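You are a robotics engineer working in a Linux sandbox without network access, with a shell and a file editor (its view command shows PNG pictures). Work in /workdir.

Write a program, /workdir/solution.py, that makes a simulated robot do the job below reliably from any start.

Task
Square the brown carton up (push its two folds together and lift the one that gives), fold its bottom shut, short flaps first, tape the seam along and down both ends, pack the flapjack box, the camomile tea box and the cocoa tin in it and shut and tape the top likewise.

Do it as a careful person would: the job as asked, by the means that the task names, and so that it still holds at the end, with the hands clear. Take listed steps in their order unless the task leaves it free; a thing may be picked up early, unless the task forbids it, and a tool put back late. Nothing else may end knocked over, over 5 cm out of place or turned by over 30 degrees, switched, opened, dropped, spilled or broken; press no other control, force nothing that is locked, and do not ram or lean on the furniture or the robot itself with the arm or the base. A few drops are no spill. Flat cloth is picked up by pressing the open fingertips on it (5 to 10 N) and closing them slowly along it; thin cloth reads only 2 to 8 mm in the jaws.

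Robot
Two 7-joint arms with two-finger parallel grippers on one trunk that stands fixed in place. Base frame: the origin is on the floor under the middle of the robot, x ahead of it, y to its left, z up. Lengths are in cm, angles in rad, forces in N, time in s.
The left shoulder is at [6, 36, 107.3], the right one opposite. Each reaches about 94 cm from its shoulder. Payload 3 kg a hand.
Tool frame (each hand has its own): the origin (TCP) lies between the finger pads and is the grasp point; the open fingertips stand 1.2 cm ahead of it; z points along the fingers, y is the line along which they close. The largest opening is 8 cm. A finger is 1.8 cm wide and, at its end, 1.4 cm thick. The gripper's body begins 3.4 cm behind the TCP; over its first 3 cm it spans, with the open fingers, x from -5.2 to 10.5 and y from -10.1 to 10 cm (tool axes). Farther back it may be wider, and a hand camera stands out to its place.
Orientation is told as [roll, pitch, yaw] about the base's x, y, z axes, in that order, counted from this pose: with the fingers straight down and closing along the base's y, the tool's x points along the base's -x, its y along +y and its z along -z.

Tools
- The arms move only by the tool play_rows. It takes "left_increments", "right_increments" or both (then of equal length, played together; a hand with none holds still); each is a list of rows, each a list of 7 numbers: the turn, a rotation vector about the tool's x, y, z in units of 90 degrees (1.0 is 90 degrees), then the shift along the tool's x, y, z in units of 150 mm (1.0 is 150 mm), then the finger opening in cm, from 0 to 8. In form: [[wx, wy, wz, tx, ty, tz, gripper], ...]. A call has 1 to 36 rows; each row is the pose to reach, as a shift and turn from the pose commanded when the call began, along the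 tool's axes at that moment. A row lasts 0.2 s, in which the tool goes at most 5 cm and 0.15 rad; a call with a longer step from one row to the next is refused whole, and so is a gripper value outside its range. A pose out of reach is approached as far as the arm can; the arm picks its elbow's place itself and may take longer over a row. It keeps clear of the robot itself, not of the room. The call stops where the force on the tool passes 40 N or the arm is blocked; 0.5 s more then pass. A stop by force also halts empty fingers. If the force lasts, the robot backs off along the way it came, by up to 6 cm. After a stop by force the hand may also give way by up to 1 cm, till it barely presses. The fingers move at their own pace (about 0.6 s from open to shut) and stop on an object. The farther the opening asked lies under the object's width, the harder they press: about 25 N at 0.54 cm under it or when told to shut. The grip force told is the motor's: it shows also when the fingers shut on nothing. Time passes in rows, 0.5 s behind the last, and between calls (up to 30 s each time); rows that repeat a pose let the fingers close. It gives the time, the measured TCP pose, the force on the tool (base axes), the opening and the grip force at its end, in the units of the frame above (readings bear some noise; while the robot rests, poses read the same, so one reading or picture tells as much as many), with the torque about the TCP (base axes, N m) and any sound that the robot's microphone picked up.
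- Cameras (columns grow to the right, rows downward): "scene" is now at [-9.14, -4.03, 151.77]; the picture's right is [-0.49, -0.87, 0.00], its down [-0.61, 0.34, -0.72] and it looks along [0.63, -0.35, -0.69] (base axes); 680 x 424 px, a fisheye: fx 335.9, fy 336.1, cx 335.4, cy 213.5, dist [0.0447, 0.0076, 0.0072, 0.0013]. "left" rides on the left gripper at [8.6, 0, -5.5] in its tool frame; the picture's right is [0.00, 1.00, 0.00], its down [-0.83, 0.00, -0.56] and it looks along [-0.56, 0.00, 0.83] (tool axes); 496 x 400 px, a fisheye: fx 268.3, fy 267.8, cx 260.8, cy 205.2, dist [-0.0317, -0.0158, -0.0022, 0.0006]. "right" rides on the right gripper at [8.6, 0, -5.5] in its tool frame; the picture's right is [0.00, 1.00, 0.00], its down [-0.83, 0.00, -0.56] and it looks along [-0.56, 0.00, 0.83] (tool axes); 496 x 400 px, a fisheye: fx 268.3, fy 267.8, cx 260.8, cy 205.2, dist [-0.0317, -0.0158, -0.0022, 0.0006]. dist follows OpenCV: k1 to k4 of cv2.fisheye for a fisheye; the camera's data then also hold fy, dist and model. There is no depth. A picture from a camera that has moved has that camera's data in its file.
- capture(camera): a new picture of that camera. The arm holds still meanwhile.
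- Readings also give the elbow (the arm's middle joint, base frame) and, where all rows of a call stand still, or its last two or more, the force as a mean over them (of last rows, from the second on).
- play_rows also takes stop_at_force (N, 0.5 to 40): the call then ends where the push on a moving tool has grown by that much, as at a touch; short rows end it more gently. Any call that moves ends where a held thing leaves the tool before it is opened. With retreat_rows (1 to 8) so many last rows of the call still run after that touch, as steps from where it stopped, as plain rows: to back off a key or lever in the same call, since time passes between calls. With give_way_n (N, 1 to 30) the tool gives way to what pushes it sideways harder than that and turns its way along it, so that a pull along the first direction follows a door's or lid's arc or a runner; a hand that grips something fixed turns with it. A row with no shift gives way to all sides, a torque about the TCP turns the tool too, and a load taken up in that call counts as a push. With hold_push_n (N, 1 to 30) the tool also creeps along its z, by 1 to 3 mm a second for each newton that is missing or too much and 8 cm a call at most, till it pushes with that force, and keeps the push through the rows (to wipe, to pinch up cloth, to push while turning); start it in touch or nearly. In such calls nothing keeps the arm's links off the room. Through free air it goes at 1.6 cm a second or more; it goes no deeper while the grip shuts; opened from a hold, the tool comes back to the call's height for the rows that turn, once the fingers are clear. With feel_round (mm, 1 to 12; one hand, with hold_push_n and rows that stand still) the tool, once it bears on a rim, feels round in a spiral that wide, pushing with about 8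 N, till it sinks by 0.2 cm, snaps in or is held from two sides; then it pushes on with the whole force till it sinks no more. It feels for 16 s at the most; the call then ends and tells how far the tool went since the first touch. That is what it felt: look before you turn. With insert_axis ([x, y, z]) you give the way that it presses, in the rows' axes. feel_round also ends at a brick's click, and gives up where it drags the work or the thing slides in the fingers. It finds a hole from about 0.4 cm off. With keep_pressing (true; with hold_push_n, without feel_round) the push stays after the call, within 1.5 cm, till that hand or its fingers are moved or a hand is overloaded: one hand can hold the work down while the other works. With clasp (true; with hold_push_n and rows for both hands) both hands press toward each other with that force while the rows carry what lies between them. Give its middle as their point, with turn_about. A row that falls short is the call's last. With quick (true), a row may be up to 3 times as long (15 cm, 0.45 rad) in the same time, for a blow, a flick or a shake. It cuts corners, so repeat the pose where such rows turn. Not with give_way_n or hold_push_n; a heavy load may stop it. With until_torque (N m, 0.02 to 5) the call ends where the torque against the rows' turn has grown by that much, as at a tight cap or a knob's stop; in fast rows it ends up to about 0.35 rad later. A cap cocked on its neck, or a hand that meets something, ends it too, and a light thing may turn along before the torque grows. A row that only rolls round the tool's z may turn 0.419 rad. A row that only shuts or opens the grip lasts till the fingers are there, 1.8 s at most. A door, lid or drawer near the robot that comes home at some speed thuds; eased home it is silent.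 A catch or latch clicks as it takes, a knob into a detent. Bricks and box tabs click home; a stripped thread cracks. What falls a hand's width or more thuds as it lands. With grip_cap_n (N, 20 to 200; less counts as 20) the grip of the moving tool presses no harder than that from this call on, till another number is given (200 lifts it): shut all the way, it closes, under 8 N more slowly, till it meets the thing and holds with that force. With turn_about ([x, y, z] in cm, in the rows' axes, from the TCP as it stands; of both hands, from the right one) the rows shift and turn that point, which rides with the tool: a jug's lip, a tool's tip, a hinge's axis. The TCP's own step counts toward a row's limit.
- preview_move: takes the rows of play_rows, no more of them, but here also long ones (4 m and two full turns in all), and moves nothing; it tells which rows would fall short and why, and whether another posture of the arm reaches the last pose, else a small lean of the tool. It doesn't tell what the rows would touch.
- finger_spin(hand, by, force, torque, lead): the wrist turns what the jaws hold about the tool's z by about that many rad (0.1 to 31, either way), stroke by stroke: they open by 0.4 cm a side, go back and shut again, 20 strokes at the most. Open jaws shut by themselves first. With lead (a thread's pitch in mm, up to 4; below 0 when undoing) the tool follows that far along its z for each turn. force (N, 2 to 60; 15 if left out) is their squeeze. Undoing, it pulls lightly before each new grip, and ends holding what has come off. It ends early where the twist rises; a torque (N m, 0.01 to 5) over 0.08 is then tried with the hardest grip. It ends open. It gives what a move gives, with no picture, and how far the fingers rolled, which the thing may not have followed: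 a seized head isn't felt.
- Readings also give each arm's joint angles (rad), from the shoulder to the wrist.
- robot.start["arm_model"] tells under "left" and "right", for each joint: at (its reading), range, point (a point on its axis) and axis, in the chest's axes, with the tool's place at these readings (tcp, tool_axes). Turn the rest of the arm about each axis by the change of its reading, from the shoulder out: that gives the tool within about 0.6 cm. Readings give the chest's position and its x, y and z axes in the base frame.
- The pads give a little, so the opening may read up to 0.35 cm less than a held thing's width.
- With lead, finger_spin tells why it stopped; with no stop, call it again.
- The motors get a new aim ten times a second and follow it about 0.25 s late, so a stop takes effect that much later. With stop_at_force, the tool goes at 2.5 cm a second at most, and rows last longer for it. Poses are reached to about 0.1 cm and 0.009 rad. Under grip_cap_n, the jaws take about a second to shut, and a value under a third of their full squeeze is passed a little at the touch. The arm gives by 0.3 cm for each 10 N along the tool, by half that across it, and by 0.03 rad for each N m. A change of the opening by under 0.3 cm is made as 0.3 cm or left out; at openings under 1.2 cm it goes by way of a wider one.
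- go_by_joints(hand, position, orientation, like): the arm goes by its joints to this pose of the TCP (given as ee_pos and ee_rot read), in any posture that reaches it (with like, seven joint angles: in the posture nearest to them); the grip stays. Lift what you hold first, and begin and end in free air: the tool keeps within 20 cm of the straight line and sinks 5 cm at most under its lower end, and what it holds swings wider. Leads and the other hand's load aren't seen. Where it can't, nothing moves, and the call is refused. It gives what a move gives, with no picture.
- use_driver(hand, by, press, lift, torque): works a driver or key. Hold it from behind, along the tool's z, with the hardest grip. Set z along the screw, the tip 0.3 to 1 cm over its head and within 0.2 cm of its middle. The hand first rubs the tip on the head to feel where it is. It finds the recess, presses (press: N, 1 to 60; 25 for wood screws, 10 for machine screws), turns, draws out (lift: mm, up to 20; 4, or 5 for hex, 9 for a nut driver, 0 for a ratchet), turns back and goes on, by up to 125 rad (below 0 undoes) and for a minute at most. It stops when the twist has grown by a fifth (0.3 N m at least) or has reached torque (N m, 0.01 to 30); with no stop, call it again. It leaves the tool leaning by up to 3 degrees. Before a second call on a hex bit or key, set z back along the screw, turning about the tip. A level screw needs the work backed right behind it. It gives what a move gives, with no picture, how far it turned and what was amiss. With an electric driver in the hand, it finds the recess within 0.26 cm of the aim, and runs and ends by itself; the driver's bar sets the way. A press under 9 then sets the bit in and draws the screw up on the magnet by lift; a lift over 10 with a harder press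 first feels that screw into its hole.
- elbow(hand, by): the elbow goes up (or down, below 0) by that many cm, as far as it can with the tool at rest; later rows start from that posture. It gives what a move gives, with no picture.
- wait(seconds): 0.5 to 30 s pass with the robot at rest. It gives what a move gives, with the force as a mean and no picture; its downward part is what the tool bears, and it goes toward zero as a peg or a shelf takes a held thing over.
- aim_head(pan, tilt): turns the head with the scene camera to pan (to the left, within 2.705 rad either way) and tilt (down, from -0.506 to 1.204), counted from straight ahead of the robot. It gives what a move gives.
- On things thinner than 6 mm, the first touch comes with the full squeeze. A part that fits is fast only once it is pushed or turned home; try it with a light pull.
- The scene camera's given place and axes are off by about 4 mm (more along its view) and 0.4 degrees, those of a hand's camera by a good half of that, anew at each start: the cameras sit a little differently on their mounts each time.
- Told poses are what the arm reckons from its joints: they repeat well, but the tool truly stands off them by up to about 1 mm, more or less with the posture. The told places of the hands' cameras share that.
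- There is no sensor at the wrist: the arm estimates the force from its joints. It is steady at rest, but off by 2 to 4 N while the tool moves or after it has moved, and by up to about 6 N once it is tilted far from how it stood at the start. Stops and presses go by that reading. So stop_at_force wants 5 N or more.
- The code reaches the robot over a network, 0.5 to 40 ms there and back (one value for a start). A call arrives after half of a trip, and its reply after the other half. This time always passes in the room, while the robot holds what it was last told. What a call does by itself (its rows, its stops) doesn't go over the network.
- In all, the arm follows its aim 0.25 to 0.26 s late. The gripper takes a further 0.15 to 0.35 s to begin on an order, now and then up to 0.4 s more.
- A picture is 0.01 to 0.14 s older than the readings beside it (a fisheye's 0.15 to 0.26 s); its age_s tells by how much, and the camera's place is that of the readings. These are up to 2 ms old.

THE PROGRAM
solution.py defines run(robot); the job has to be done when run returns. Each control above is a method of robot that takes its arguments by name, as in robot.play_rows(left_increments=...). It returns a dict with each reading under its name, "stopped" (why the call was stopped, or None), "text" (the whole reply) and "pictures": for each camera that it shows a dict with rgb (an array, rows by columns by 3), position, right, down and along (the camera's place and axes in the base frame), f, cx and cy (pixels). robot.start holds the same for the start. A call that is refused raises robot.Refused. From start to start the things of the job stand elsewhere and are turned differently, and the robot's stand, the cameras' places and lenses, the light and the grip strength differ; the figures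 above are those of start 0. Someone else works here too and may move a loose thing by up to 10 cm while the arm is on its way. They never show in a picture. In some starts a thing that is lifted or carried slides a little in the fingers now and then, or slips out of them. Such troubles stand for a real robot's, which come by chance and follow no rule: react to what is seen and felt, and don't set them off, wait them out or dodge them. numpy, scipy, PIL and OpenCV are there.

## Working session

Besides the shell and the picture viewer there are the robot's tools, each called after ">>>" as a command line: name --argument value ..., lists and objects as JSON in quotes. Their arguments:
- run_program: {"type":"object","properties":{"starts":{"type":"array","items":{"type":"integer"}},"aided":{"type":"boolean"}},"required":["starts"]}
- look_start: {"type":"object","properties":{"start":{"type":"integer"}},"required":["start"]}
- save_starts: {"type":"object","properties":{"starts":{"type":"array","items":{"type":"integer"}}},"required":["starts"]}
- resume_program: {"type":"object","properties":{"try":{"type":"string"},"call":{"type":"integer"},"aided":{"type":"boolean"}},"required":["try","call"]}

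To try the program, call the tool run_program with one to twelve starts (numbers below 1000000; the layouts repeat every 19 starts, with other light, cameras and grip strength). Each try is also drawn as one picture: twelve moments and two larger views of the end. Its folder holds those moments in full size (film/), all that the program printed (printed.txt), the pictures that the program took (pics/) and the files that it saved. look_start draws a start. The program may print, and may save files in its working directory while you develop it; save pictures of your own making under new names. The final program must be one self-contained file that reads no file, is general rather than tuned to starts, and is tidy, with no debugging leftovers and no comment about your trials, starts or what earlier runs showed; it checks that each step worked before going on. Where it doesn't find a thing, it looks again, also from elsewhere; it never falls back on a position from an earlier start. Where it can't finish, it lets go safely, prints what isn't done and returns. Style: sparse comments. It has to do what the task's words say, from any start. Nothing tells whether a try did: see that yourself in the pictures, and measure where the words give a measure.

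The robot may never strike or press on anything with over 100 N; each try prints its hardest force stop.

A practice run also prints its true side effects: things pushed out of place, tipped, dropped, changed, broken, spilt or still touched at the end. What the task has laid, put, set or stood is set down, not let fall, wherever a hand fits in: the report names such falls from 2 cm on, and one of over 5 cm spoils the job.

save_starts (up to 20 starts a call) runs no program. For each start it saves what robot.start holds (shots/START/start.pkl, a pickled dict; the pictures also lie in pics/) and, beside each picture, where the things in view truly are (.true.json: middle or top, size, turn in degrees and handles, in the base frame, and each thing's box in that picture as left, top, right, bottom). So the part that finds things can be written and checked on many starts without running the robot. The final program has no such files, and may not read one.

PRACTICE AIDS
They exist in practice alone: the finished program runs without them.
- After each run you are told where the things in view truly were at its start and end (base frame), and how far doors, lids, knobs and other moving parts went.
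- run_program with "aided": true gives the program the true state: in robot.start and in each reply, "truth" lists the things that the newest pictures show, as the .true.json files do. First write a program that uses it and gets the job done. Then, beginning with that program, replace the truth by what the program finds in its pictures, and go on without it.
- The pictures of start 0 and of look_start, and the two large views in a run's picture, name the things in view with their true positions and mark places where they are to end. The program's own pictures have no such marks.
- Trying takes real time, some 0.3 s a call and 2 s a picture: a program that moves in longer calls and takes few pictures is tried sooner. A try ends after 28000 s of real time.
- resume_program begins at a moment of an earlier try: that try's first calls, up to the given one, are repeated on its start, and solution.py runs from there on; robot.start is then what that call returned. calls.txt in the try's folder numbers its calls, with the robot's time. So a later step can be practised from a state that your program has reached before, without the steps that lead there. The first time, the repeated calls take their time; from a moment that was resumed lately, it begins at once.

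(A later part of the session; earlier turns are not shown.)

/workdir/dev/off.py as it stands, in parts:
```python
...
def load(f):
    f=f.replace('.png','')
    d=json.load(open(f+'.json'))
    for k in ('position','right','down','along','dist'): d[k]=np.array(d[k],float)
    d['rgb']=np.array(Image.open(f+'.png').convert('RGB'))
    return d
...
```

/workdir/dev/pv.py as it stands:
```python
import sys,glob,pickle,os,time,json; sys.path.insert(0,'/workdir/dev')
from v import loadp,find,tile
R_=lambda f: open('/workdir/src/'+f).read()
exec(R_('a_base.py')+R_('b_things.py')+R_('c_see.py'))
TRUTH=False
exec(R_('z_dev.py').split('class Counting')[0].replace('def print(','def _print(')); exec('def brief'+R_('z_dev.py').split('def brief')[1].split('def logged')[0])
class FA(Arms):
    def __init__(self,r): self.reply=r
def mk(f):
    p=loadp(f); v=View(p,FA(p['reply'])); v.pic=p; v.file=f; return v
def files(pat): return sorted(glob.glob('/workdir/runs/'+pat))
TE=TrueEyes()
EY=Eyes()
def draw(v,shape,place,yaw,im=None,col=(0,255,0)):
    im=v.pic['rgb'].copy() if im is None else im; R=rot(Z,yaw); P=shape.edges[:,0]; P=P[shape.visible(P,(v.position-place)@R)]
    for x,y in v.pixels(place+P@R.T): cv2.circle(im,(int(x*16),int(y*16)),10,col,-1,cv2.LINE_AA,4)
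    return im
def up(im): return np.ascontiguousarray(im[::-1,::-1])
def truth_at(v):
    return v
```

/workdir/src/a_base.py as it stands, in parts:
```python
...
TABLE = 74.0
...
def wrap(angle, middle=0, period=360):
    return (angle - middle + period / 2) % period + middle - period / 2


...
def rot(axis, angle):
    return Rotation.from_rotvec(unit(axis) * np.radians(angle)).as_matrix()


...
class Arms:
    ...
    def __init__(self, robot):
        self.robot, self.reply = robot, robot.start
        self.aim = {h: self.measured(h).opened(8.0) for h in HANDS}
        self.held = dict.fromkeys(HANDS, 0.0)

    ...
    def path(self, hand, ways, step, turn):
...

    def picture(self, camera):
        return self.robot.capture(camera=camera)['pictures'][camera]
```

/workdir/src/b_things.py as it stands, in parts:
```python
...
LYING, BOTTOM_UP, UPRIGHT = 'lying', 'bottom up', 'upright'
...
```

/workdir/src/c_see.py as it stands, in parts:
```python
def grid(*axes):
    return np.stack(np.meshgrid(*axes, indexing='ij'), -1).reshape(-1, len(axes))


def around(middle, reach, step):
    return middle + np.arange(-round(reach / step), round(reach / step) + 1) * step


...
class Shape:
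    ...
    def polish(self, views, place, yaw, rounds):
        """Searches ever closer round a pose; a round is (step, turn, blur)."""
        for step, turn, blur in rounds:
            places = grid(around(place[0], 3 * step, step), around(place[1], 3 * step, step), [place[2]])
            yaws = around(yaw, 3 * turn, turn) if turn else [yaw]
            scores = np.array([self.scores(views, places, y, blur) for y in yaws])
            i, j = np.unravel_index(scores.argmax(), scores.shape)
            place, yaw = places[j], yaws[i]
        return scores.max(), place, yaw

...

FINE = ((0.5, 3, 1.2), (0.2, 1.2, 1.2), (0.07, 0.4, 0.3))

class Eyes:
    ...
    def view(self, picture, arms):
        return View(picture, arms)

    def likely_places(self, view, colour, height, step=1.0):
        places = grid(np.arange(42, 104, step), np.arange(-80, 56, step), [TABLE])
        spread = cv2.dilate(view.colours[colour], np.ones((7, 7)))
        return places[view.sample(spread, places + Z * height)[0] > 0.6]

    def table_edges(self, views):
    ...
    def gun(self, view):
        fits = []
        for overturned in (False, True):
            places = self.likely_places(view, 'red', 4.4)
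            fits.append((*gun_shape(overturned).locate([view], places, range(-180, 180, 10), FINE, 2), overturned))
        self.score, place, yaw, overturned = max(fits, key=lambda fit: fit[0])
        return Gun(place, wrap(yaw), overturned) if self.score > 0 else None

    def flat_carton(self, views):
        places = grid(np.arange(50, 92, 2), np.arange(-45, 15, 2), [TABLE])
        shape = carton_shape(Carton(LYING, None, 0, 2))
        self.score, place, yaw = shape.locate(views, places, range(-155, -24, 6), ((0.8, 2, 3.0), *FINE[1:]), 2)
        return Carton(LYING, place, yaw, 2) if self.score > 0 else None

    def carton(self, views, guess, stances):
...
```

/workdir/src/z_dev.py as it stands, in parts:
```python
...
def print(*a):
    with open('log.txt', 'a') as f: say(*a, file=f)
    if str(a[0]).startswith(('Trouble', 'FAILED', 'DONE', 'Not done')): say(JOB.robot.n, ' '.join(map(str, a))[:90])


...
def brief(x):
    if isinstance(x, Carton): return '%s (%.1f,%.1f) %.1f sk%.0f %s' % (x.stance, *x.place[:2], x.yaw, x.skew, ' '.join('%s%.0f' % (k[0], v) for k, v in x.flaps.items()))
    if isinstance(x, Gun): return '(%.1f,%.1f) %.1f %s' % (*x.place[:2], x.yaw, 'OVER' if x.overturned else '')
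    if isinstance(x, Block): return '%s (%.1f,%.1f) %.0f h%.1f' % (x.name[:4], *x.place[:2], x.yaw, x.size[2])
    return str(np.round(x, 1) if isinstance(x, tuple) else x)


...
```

View /tmp/a.png

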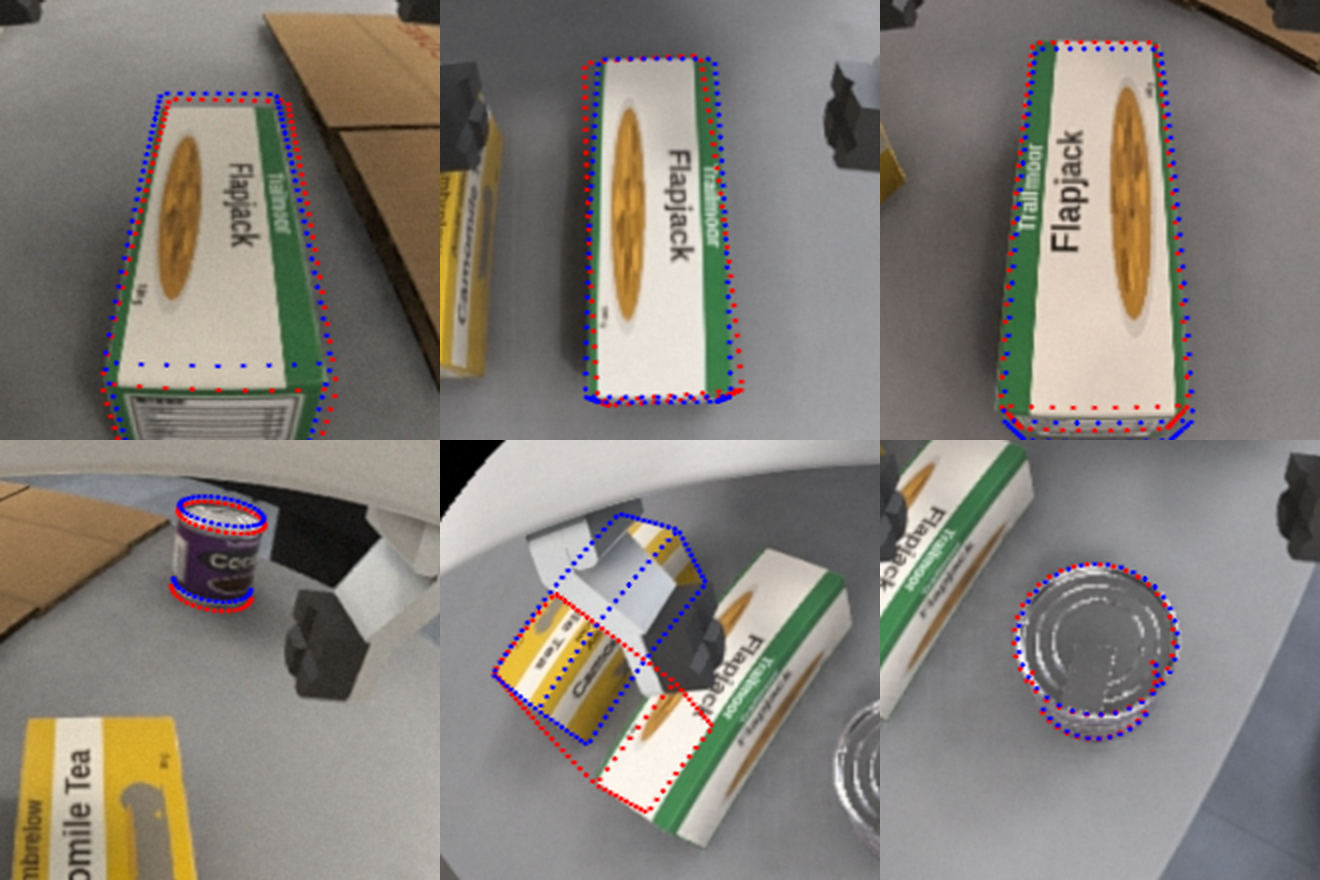

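```bash
cd /workdir && python - <<'E'
s=open('src/a_base.py').read()
s=s.replace("""    def picture(self, camera):
        return""","""    def picture(self, camera):
        if self.reply is not self.settled:
            self.reply = self.settled = self.robot.wait(seconds=0.5)
        return""")
s=s.replace("self.robot, self.reply = robot, robot.start\n","self.robot, self.reply, self.settled = robot, robot.start, None\n")
open('src/a_base.py','w').write(s)
s=open('src/c_see.py').read()
s=s.replace('''        """Searches ever closer round a pose; a round is (step, turn, blur)."""
        for step, turn, blur in rounds:
            places = grid(around(place[0], 3 * step, step), around(place[1], 3 * step, step), [place[2]])
            yaws = around(yaw, 3 * turn, turn) if turn else [yaw]
''','''        """Searches ever closer round a pose; a round is (step, turn, blur)."""
        for step, turn, blur in rounds:
            places = grid(around(place[0], 5 * step, step), around(place[1], 5 * step, step), [place[2]])
            yaws = around(yaw, 5 * turn, turn) if turn else [yaw]
''')
s=s.replace("FINE = ((0.5, 3, 1.2), (0.2, 1.2, 1.2), (0.07, 0.4, 0.3))","FINE = ((0.35, 2, 3.0), (0.17, 1.1, 1.2), (0.05, 0.3, 0.3))")
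s=s.replace("""        places = grid(np.arange(42, 104, step), np.arange(-80, 56, step), [TABLE])
""","""        places = grid(np.arange(42, 104, step), np.arange(-80, 56, step), [TABLE])
        rays = places - view.position
        places = places[np.hypot(rays[:, 0], rays[:, 1]) < -1.6 * rays[:, 2]]
""")
open('src/c_see.py','w').write(s)
E
cat > dev/t_box.py <<'E'
exec(open('/workdir/dev/pv.py').read())
for pat in sys.argv[2:]:
  F=files(pat+'/*.pkl'); k=0
  while k<len(F):
    f=F[k]; k+=1; p=pickle.load(open(f,'rb'))
    if p['camera']=='scene': continue
    g=eval(p['guess'],{**globals(),'array':np.array}); fs=[f]
    if p['camera']=='left' and k<len(F) and 'right' in F[k] and int(os.path.basename(F[k])[:3])==p['call']+1: fs.append(F[k]); k+=1
    vs=[mk(x) for x in fs]; t0=time.time(); look=abs(p['reply']['right_ee_pos'][2]-108.6)<.3 and fs[-1].endswith('right.pkl')
    if 'g' in sys.argv[1] and fs[-1].endswith('right.pkl') and not look and p['stage']!='square the carton up':
        b=EY.gun(vs[-1]); t=TE.gun(vs[-1])
        print(f[14:-4],'gun %.2f'%EY.score,brief(b),'' if not(b and t) else 'err %.2f %.2f %.1f'%(*((b.place-t.place)@rot(Z,t.yaw))[:2],wrap(b.yaw-t.yaw)),'%.1fs'%(time.time()-t0))
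    t=TE.carton(vs,None,None); t0=time.time()
    if 'f' in sys.argv[1] and not look and (g is None or g.skew<70):
        b=EY.flat_carton(vs); print(f[14:-4],len(vs),'flat %.2f'%EY.score,brief(b),'' if not(b and t) else 'err %.2f %.2f %.1f'%(*((b.place-t.place)@rot(Z,t.yaw))[:2],wrap(b.yaw-t.yaw)),'%.1fs'%(time.time()-t0))
    if 'c' in sys.argv[1] and look:
        st=(LYING,BOTTOM_UP) if p['stage'].startswith('square') else (BOTTOM_UP,UPRIGHT) if p['stage'].startswith('turn') else (g.stance,)
        b=EY.carton(vs,g,st)
        if not(b and t): print(f[14:-4],EY.score,brief(b),'|',brief(t)); continue
        print(f[14:-9],len(vs),'%.2f'%EY.score,b.stance[:3],'' if b.stance==t.stance else 'WRONG','%5.2f %5.2f %4.1f sk%4.1f'%(*((b.place-t.place)@rot(Z,t.yaw))[:2],wrap(b.yaw-t.yaw),b.skew-t.skew),' '.join('%s%d/%d'%(k[0],a,t.flaps.get(k,0)) for k,a in b.flaps.items()),'%.0fs'%(time.time()-t0))
E
python dev/t_box.py gf '056*' '058_start[2-6]'; python dev/t_box.py c 058_start5
```

```text
056_start0/003_left gun 1.06 (72.8,-58.2) 17.7  err -0.13 -0.29 0.7 0.6s
056_start0/003_left 2 flat 1.33 lying (73.3,-19.3) -97.8 sk2   0.6s
056_start0/007_left 1 flat 1.40 lying (73.6,-19.4) -97.3 sk2   0.3s
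056_start0/010_right gun 1.06 (72.8,-58.1) 17.6  err -0.10 -0.25 0.6 0.6s
056_start0/010_right 1 flat 1.34 lying (73.2,-19.2) -97.5 sk2   0.3s
056_start0/013_left 1 flat 1.46 lying (73.9,-18.9) -97.9 sk2  err -0.12 -0.04 1.1 0.3s
056_start0/016_left 1 flat 0.16 lying (74.0,-17.7) -96.7 sk2   0.3s
056_start0/025_left 1 flat 1.16 lying (73.8,-18.5) -96.4 sk2  err -0.43 -0.22 2.6 0.3s
056_start0/034_left 1 flat 0.83 lying (74.1,-18.5) -94.6 sk2  err -0.51 0.11 4.4 0.3s
056_start0/040_left 1 flat 1.41 lying (73.5,-19.3) -97.5 sk2   0.3s
056_start0/042_left 1 flat 0.84 lying (74.0,-18.1) -98.0 sk2  err -0.93 -0.05 1.0 0.3s
056_start0/051_right 1 flat 1.32 lying (73.3,-19.3) -97.8 sk2  err 0.37 -0.58 1.2 0.3s
056_start0/057_right 1 flat 1.34 lying (66.0,-10.7) -98.7 sk2  err 0.33 -0.43 0.3 0.3s
056_start0/154_right gun 1.03 (72.7,-58.0) 16.8  err -0.19 -0.14 -0.2 0.5s
056_start0/164_right gun 0.77 (66.0,-44.1) -99.5  err 0.14 -0.18 0.5 0.5s
058_start2/003_left gun 1.03 (82.7,-65.8) 8.0   0.6s
058_start2/003_left 2 flat 1.33 lying (68.0,-26.2) -60.4 sk2  err 0.02 -0.27 0.6 0.7s
058_start2/006_left 1 flat 1.51 lying (67.8,-25.6) -60.4 sk2  err -0.65 -0.11 0.6 0.3s
058_start2/008_right gun 1.02 (82.7,-65.7) 8.0   0.6s
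058_start2/008_right 1 flat 1.33 lying (67.5,-26.6) -59.8 sk2  err 0.13 -0.82 1.2 0.3s
058_start2/010_left 1 flat 1.43 lying (68.5,-25.3) -61.8 sk2  err -0.57 0.68 -0.8 0.3s
058_start2/012_right gun -1.00 None  0.0s
058_start2/012_right 1 flat 1.05 lying (68.6,-26.8) -59.8 sk2  err 0.84 0.01 1.2 0.3s
058_start2/014_left 1 flat 1.10 lying (67.9,-25.0) -61.6 sk2  err -1.08 0.28 -0.6 0.3s
058_start2/020_left gun 1.01 (82.8,-65.7) 8.3   0.6s
058_start2/020_left 2 flat 1.30 lying (67.9,-26.1) -60.7 sk2  err -0.11 -0.30 0.3 0.7s
058_start2/023_left 1 flat 1.50 lying (67.8,-25.6) -60.4 sk2  err -0.59 -0.10 0.6 0.3s
058_start2/025_right gun 1.04 (82.8,-65.7) 8.3   0.6s
058_start2/025_right 1 flat 1.33 lying (67.5,-26.6) -59.8 sk2  err 0.09 -0.79 1.2 0.3s
058_start2/027_left 1 flat 1.43 lying (68.5,-25.4) -61.9 sk2  err -0.48 0.61 -0.9 0.3s
058_start2/029_right gun -1.00 None  0.0s
058_start2/029_right 1 flat 1.05 lying (68.5,-26.9) -60.1 sk2  err 0.84 -0.10 0.9 0.3s
058_start2/031_left 1 flat 1.10 lying (67.8,-25.4) -61.2 sk2  err -0.81 -0.06 -0.2 0.3s
058_start3/003_left gun 1.16 (68.0,-69.1) 21.8   0.6s
058_start3/003_left 2 flat 1.29 lying (72.8,-25.8) -74.1 sk2  err -0.09 0.07 -0.1 0.7s
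058_start3/006_left 1 flat 1.41 lying (72.8,-25.6) -73.5 sk2  err -0.28 0.08 0.5 0.3s
058_start3/008_right gun 1.17 (67.9,-69.0) 21.7   0.6s
058_start3/008_right 1 flat 1.33 lying (72.5,-26.2) -73.0 sk2  err 0.21 -0.36 1.0 0.3s
058_start3/010_left 1 flat 1.44 lying (73.0,-26.1) -74.2 sk2   0.3s
058_start3/012_right gun -1.00 None  0.0s
058_start3/012_right 1 flat 1.01 lying (73.0,-26.3) -73.0 sk2   0.3s
058_start3/014_left 1 flat 1.07 lying (72.6,-25.4) -73.8 sk2  err -0.49 -0.04 0.2 0.3s
058_start3/020_left gun 1.17 (67.8,-69.0) 21.7   0.6s
058_start3/020_left 2 flat 1.33 lying (72.7,-25.9) -73.9 sk2  err -0.05 -0.06 0.1 0.7s
058_start3/023_left 1 flat 1.41 lying (72.8,-25.6) -73.2 sk2  err -0.27 0.03 0.8 0.3s
058_start3/025_right gun 1.18 (67.8,-69.0) 21.7   0.6s
058_start3/025_right 1 flat 1.33 lying (72.4,-26.1) -72.7 sk2  err 0.12 -0.49 1.3 0.3s
058_start3/027_left 1 flat 1.44 lying (73.2,-25.8) -74.1 sk2   0.3s
058_start3/029_right gun -1.00 None  0.0s
058_start3/029_right 1 flat 1.01 lying (73.0,-26.4) -73.3 sk2   0.3s
058_start3/031_left 1 flat 1.04 lying (72.5,-25.2) -73.8 sk2  err -0.72 -0.15 0.2 0.3s
058_start4/003_left gun 1.05 (73.1,-61.8) -6.3   0.6s
058_start4/003_left 2 flat 1.31 lying (70.0,-21.5) -74.7 sk2  err 0.13 -0.14 0.3 0.7s
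058_start4/006_left 1 flat 1.41 lying (69.8,-21.5) -75.0 sk2  err 0.10 -0.31 0.0 0.3s
058_start4/008_right gun 1.03 (73.0,-61.8) -6.3   0.6s
058_start4/008_right 1 flat 1.28 lying (70.1,-21.3) -75.0 sk2  err -0.02 0.03 0.0 0.3s
058_start4/010_left 1 flat 1.44 lying (70.4,-20.7) -76.8 sk2  err -0.52 0.44 -1.8 0.3s
058_start4/012_right gun -1.00 None  0.0s
058_start4/012_right 1 flat 1.11 lying (70.3,-21.5) -74.4 sk2  err 0.25 0.13 0.6 0.4s
058_start4/014_left 1 flat 1.16 lying (69.5,-21.4) -74.9 sk2  err -0.09 -0.60 0.1 0.4s
058_start4/020_left gun 1.05 (73.1,-61.8) -6.0   0.6s
058_start4/020_left 2 flat 1.31 lying (69.9,-21.4) -74.5 sk2  err 0.05 -0.24 0.5 0.7s
058_start4/023_left 1 flat 1.40 lying (69.8,-21.5) -74.7 sk2  err 0.09 -0.36 0.3 0.4s
058_start4/025_right gun 1.03 (73.1,-61.8) -6.2   0.6s
058_start4/025_right 1 flat 1.28 lying (70.1,-21.3) -75.0 sk2  err -0.00 0.02 0.0 0.3s
058_start4/027_left 1 flat 1.50 lying (70.4,-20.7) -75.6 sk2  err -0.50 0.40 -0.6 0.3s
058_start4/029_right gun -1.00 None  0.0s
058_start4/029_right 1 flat 1.11 lying (70.3,-21.5) -74.4 sk2  err 0.25 0.11 0.6 0.3s
058_start4/031_left 1 flat 1.15 lying (69.5,-21.3) -75.0 sk2  err -0.15 -0.58 0.0 0.3s
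058_start5/003_left gun 0.98 (65.7,-63.6) 2.3  err 0.23 -0.05 1.3 0.6s
058_start5/003_left 2 flat 1.37 lying (62.0,-8.5) -80.7 sk2  err 0.01 -0.46 1.3 0.7s
058_start5/007_left 1 flat 0.62 lying (64.0,-7.5) -79.3 sk2  err -0.67 1.75 2.7 0.3s
058_start5/016_left 1 flat 0.98 lying (62.3,-7.6) -81.3 sk2  err -0.81 0.03 0.7 0.3s
058_start5/025_left 1 flat 1.32 lying (62.9,-7.3) -83.0 sk2  err -1.05 0.62 -1.0 0.3s
058_start5/034_right 1 flat 1.30 lying (62.0,-8.5) -81.0 sk2  err 0.02 -0.36 1.0 0.3s
058_start5/131_right gun 1.05 (65.9,-63.7) 1.2  err 0.46 -0.09 0.2 0.5s
058_start5/141_right gun 0.76 (66.3,-44.1) -100.0  err 0.19 -0.02 0.0 0.5s
058_start5/303_right gun 0.74 (66.0,-44.4) -99.7  err 0.21 0.09 0.3 0.5s
058_start5/348_right gun 0.94 (66.1,-44.1) -100.6  err -0.03 -0.14 -0.6 0.5s
058_start5/358_right gun 1.05 (66.1,-63.6) 1.7  err 0.50 -0.22 0.7 0.6s
058_start6/003_left gun 0.85 (80.2,-48.1) 12.0   0.6s
058_start6/003_left 2 flat 1.32 lying (74.4,-12.8) -121.5 sk2   0.7s
058_start6/007_left 1 flat 1.47 lying (74.9,-13.1) -122.4 sk2   0.4s
058_start6/010_right gun 0.84 (80.3,-48.1) 12.0   0.6s
058_start6/010_right 1 flat 1.35 lying (74.2,-12.9) -122.5 sk2   0.4s
058_start6/013_left 1 flat 1.35 lying (74.5,-13.0) -121.3 sk2  err 0.27 -0.06 0.7 0.3s
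058_start6/015_left 1 flat 1.47 lying (74.8,-13.2) -122.7 sk2   0.3s
058_start6/017_right gun 0.85 (80.2,-48.1) 12.0   0.6s
058_start6/017_right 1 flat 1.34 lying (74.2,-12.9) -122.5 sk2   0.4s
058_start6/019_left 1 flat 1.33 lying (74.5,-13.0) -121.3 sk2   0.3s
058_start6/021_right gun 0.11 (81.2,-46.9) -161.9  err 0.90 0.77 -172.9 0.5s
058_start6/021_right 1 flat 1.28 lying (74.6,-13.4) -123.0 sk2   0.4s
058_start6/024_left 1 flat 0.60 lying (74.7,-12.7) -126.7 sk2  err -0.04 -0.06 -4.7 0.4s
058_start6/033_left 1 flat 0.84 lying (74.0,-12.4) -123.3 sk2  err 0.09 -0.83 -1.3 0.3s
058_start6/042_left 1 flat 0.29 lying (87.4,-50.1) -72.4 sk2  err 24.92 30.50 49.6 0.3s
058_start6/047_left 1 flat 0.38 lying (63.4,-8.6) -29.9 sk2  err 2.40 -11.81 92.1 0.4s
058_start6/049_left 1 flat 0.09 lying (84.8,-10.6) -100.5 sk2   0.4s
058_start6/058_right 1 flat 1.32 lying (74.1,-12.9) -121.9 sk2   0.4s
058_start6/061_left 1 flat 1.47 lying (74.9,-13.2) -122.4 sk2   0.4s
058_start6/064_right 1 flat 1.31 lying (74.0,-13.4) -121.9 sk2   0.4s
058_start6/067_left 1 flat 1.32 lying (74.6,-12.8) -120.7 sk2   0.4s
058_start6/070_right 1 flat 1.28 lying (74.7,-13.3) -123.2 sk2   0.4s
058_start6/073_left 1 flat 1.34 lying (74.7,-13.2) -122.2 sk2   0.4s
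058_start6/079_right 1 flat 1.32 lying (74.0,-12.9) -121.8 sk2   0.3s
058_start6/082_left 1 flat 1.47 lying (74.8,-13.3) -122.7 sk2   0.3s
058_start6/085_right 1 flat 1.34 lying (74.2,-12.9) -122.5 sk2   0.3s
058_start6/088_left 1 flat 1.32 lying (74.6,-12.9) -121.0 sk2  err 0.19 -0.02 1.0 0.3s
058_start6/094_right 1 flat 1.33 lying (68.8,-7.0) -122.4 sk2  err 0.21 -0.57 0.6 0.3s
058_start6/191_right gun 0.97 (80.3,-48.1) 11.7  err -0.27 -0.30 0.7 0.5s
058_start6/201_right gun 0.68 (65.8,-44.0) -99.4  err -0.04 -0.45 0.6 0.5s
058_start6/362_right gun 0.67 (65.7,-44.3) -99.7  err 0.06 -0.30 0.3 0.5s
058_start6/409_right gun 0.71 (65.7,-43.8) -99.0  err -0.06 -0.32 0.0 0.5s
058_start6/419_right gun 1.01 (80.7,-47.6) 11.4  err 0.16 -0.21 0.4 0.5s
058_start5/063 2 1.14 lyi  -0.03 -0.15  0.5 sk-0.8  3s
058_start5/075 2 1.29 bot  -0.14 -0.14  0.5 sk-1.5 r1/0 l-1/-1 f57/53 n0/0 3s
058_start5/078 2 1.30 bot  -0.16 -0.14  0.5 sk-1.5 r1/0 l-1/-1 f58/53 n0/0 3s
058_start5/088 2 1.29 bot  -0.15  0.11  0.0 sk 1.0 r1/0 l-1/-3 f57/53 n0/0 3s
058_start5/091 2 1.26 bot  -0.20  0.05  0.3 sk 2.5 r0/0 l-4/-3 f57/53 n4/0 3s
058_start5/098 2 1.28 bot  -0.07  0.07 -0.9 sk 1.1 r0/0 l-1/-1 f96/91 n0/0 3s
058_start5/107 2 1.22 bot  -0.18  0.04 -0.3 sk 2.6 r-1/-1 l-1/-1 f63/55 n96/97 3s
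058_start5/127_ 1 1.16 bot  -0.13  0.04 -0.9 sk-0.5 r94/90 l94/90 f96/90 n81/90 2s
058_start5/181 2 1.15 bot  -0.14 -0.06 -1.3 sk 1.1 r94/90 l93/90 f90/89 n94/89 3s
058_start5/184 2 1.16 bot  -0.17 -0.04 -1.2 sk 1.1 r93/90 l93/90 f90/89 n90/89 6s
058_start5/197 2 1.30 upr  -0.08  0.04  0.6 sk-0.4 r1/-1 l1/0 f3/0 n0/0 3s
058_start5/203 2 1.25 upr  -0.18 -0.12  0.9 sk 1.1 r-60/-57 l-58/-57 f1/0 n1/0 3s
058_start5/206 2 1.28 upr  -0.26  0.03  0.6 sk-0.4 r-60/-57 l-57/-57 f1/0 n0/0 3s
058_start5/222 2 1.22 upr  -0.20  0.01  0.9 sk 1.1 r-60/-57 l-58/-57 f1/0 n-1/0 3s
058_start5/237 2 1.22 upr  -0.22  0.05  0.6 sk-0.4 r-58/-57 l-57/-57 f1/0 n0/0 3s
058_start5/252 2 1.20 upr  -0.24  0.09  0.3 sk-0.4 r-58/-57 l-57/-57 f1/0 n0/0 3s
058_start5/258 2 1.19 upr  -0.37  0.05  0.3 sk-1.9 r0/0 l0/0 f1/0 n4/0 3s
058_start5/261 2 1.17 upr  -0.15  0.02  1.1 sk-0.4 r0/0 l0/0 f4/0 n1/0 3s
058_start5/270 2 1.15 upr  -0.05  0.04 -0.2 sk-0.4 r0/0 l0/0 f61/56 n1/0 3s
058_start5/279 2 1.14 upr  -0.08  0.09  0.0 sk-0.4 r1/0 l0/0 f61/56 n61/57 3s
058_start5/299_ 1 1.07 upr  -0.26  0.02  0.4 sk 0.9 r96/90 l93/90 f96/90 n82/90 2s
058_start5/342 2 1.11 upr  -0.17  0.07 -0.3 sk 0.9 r96/90 l93/90 f96/89 n90/89 3s
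```

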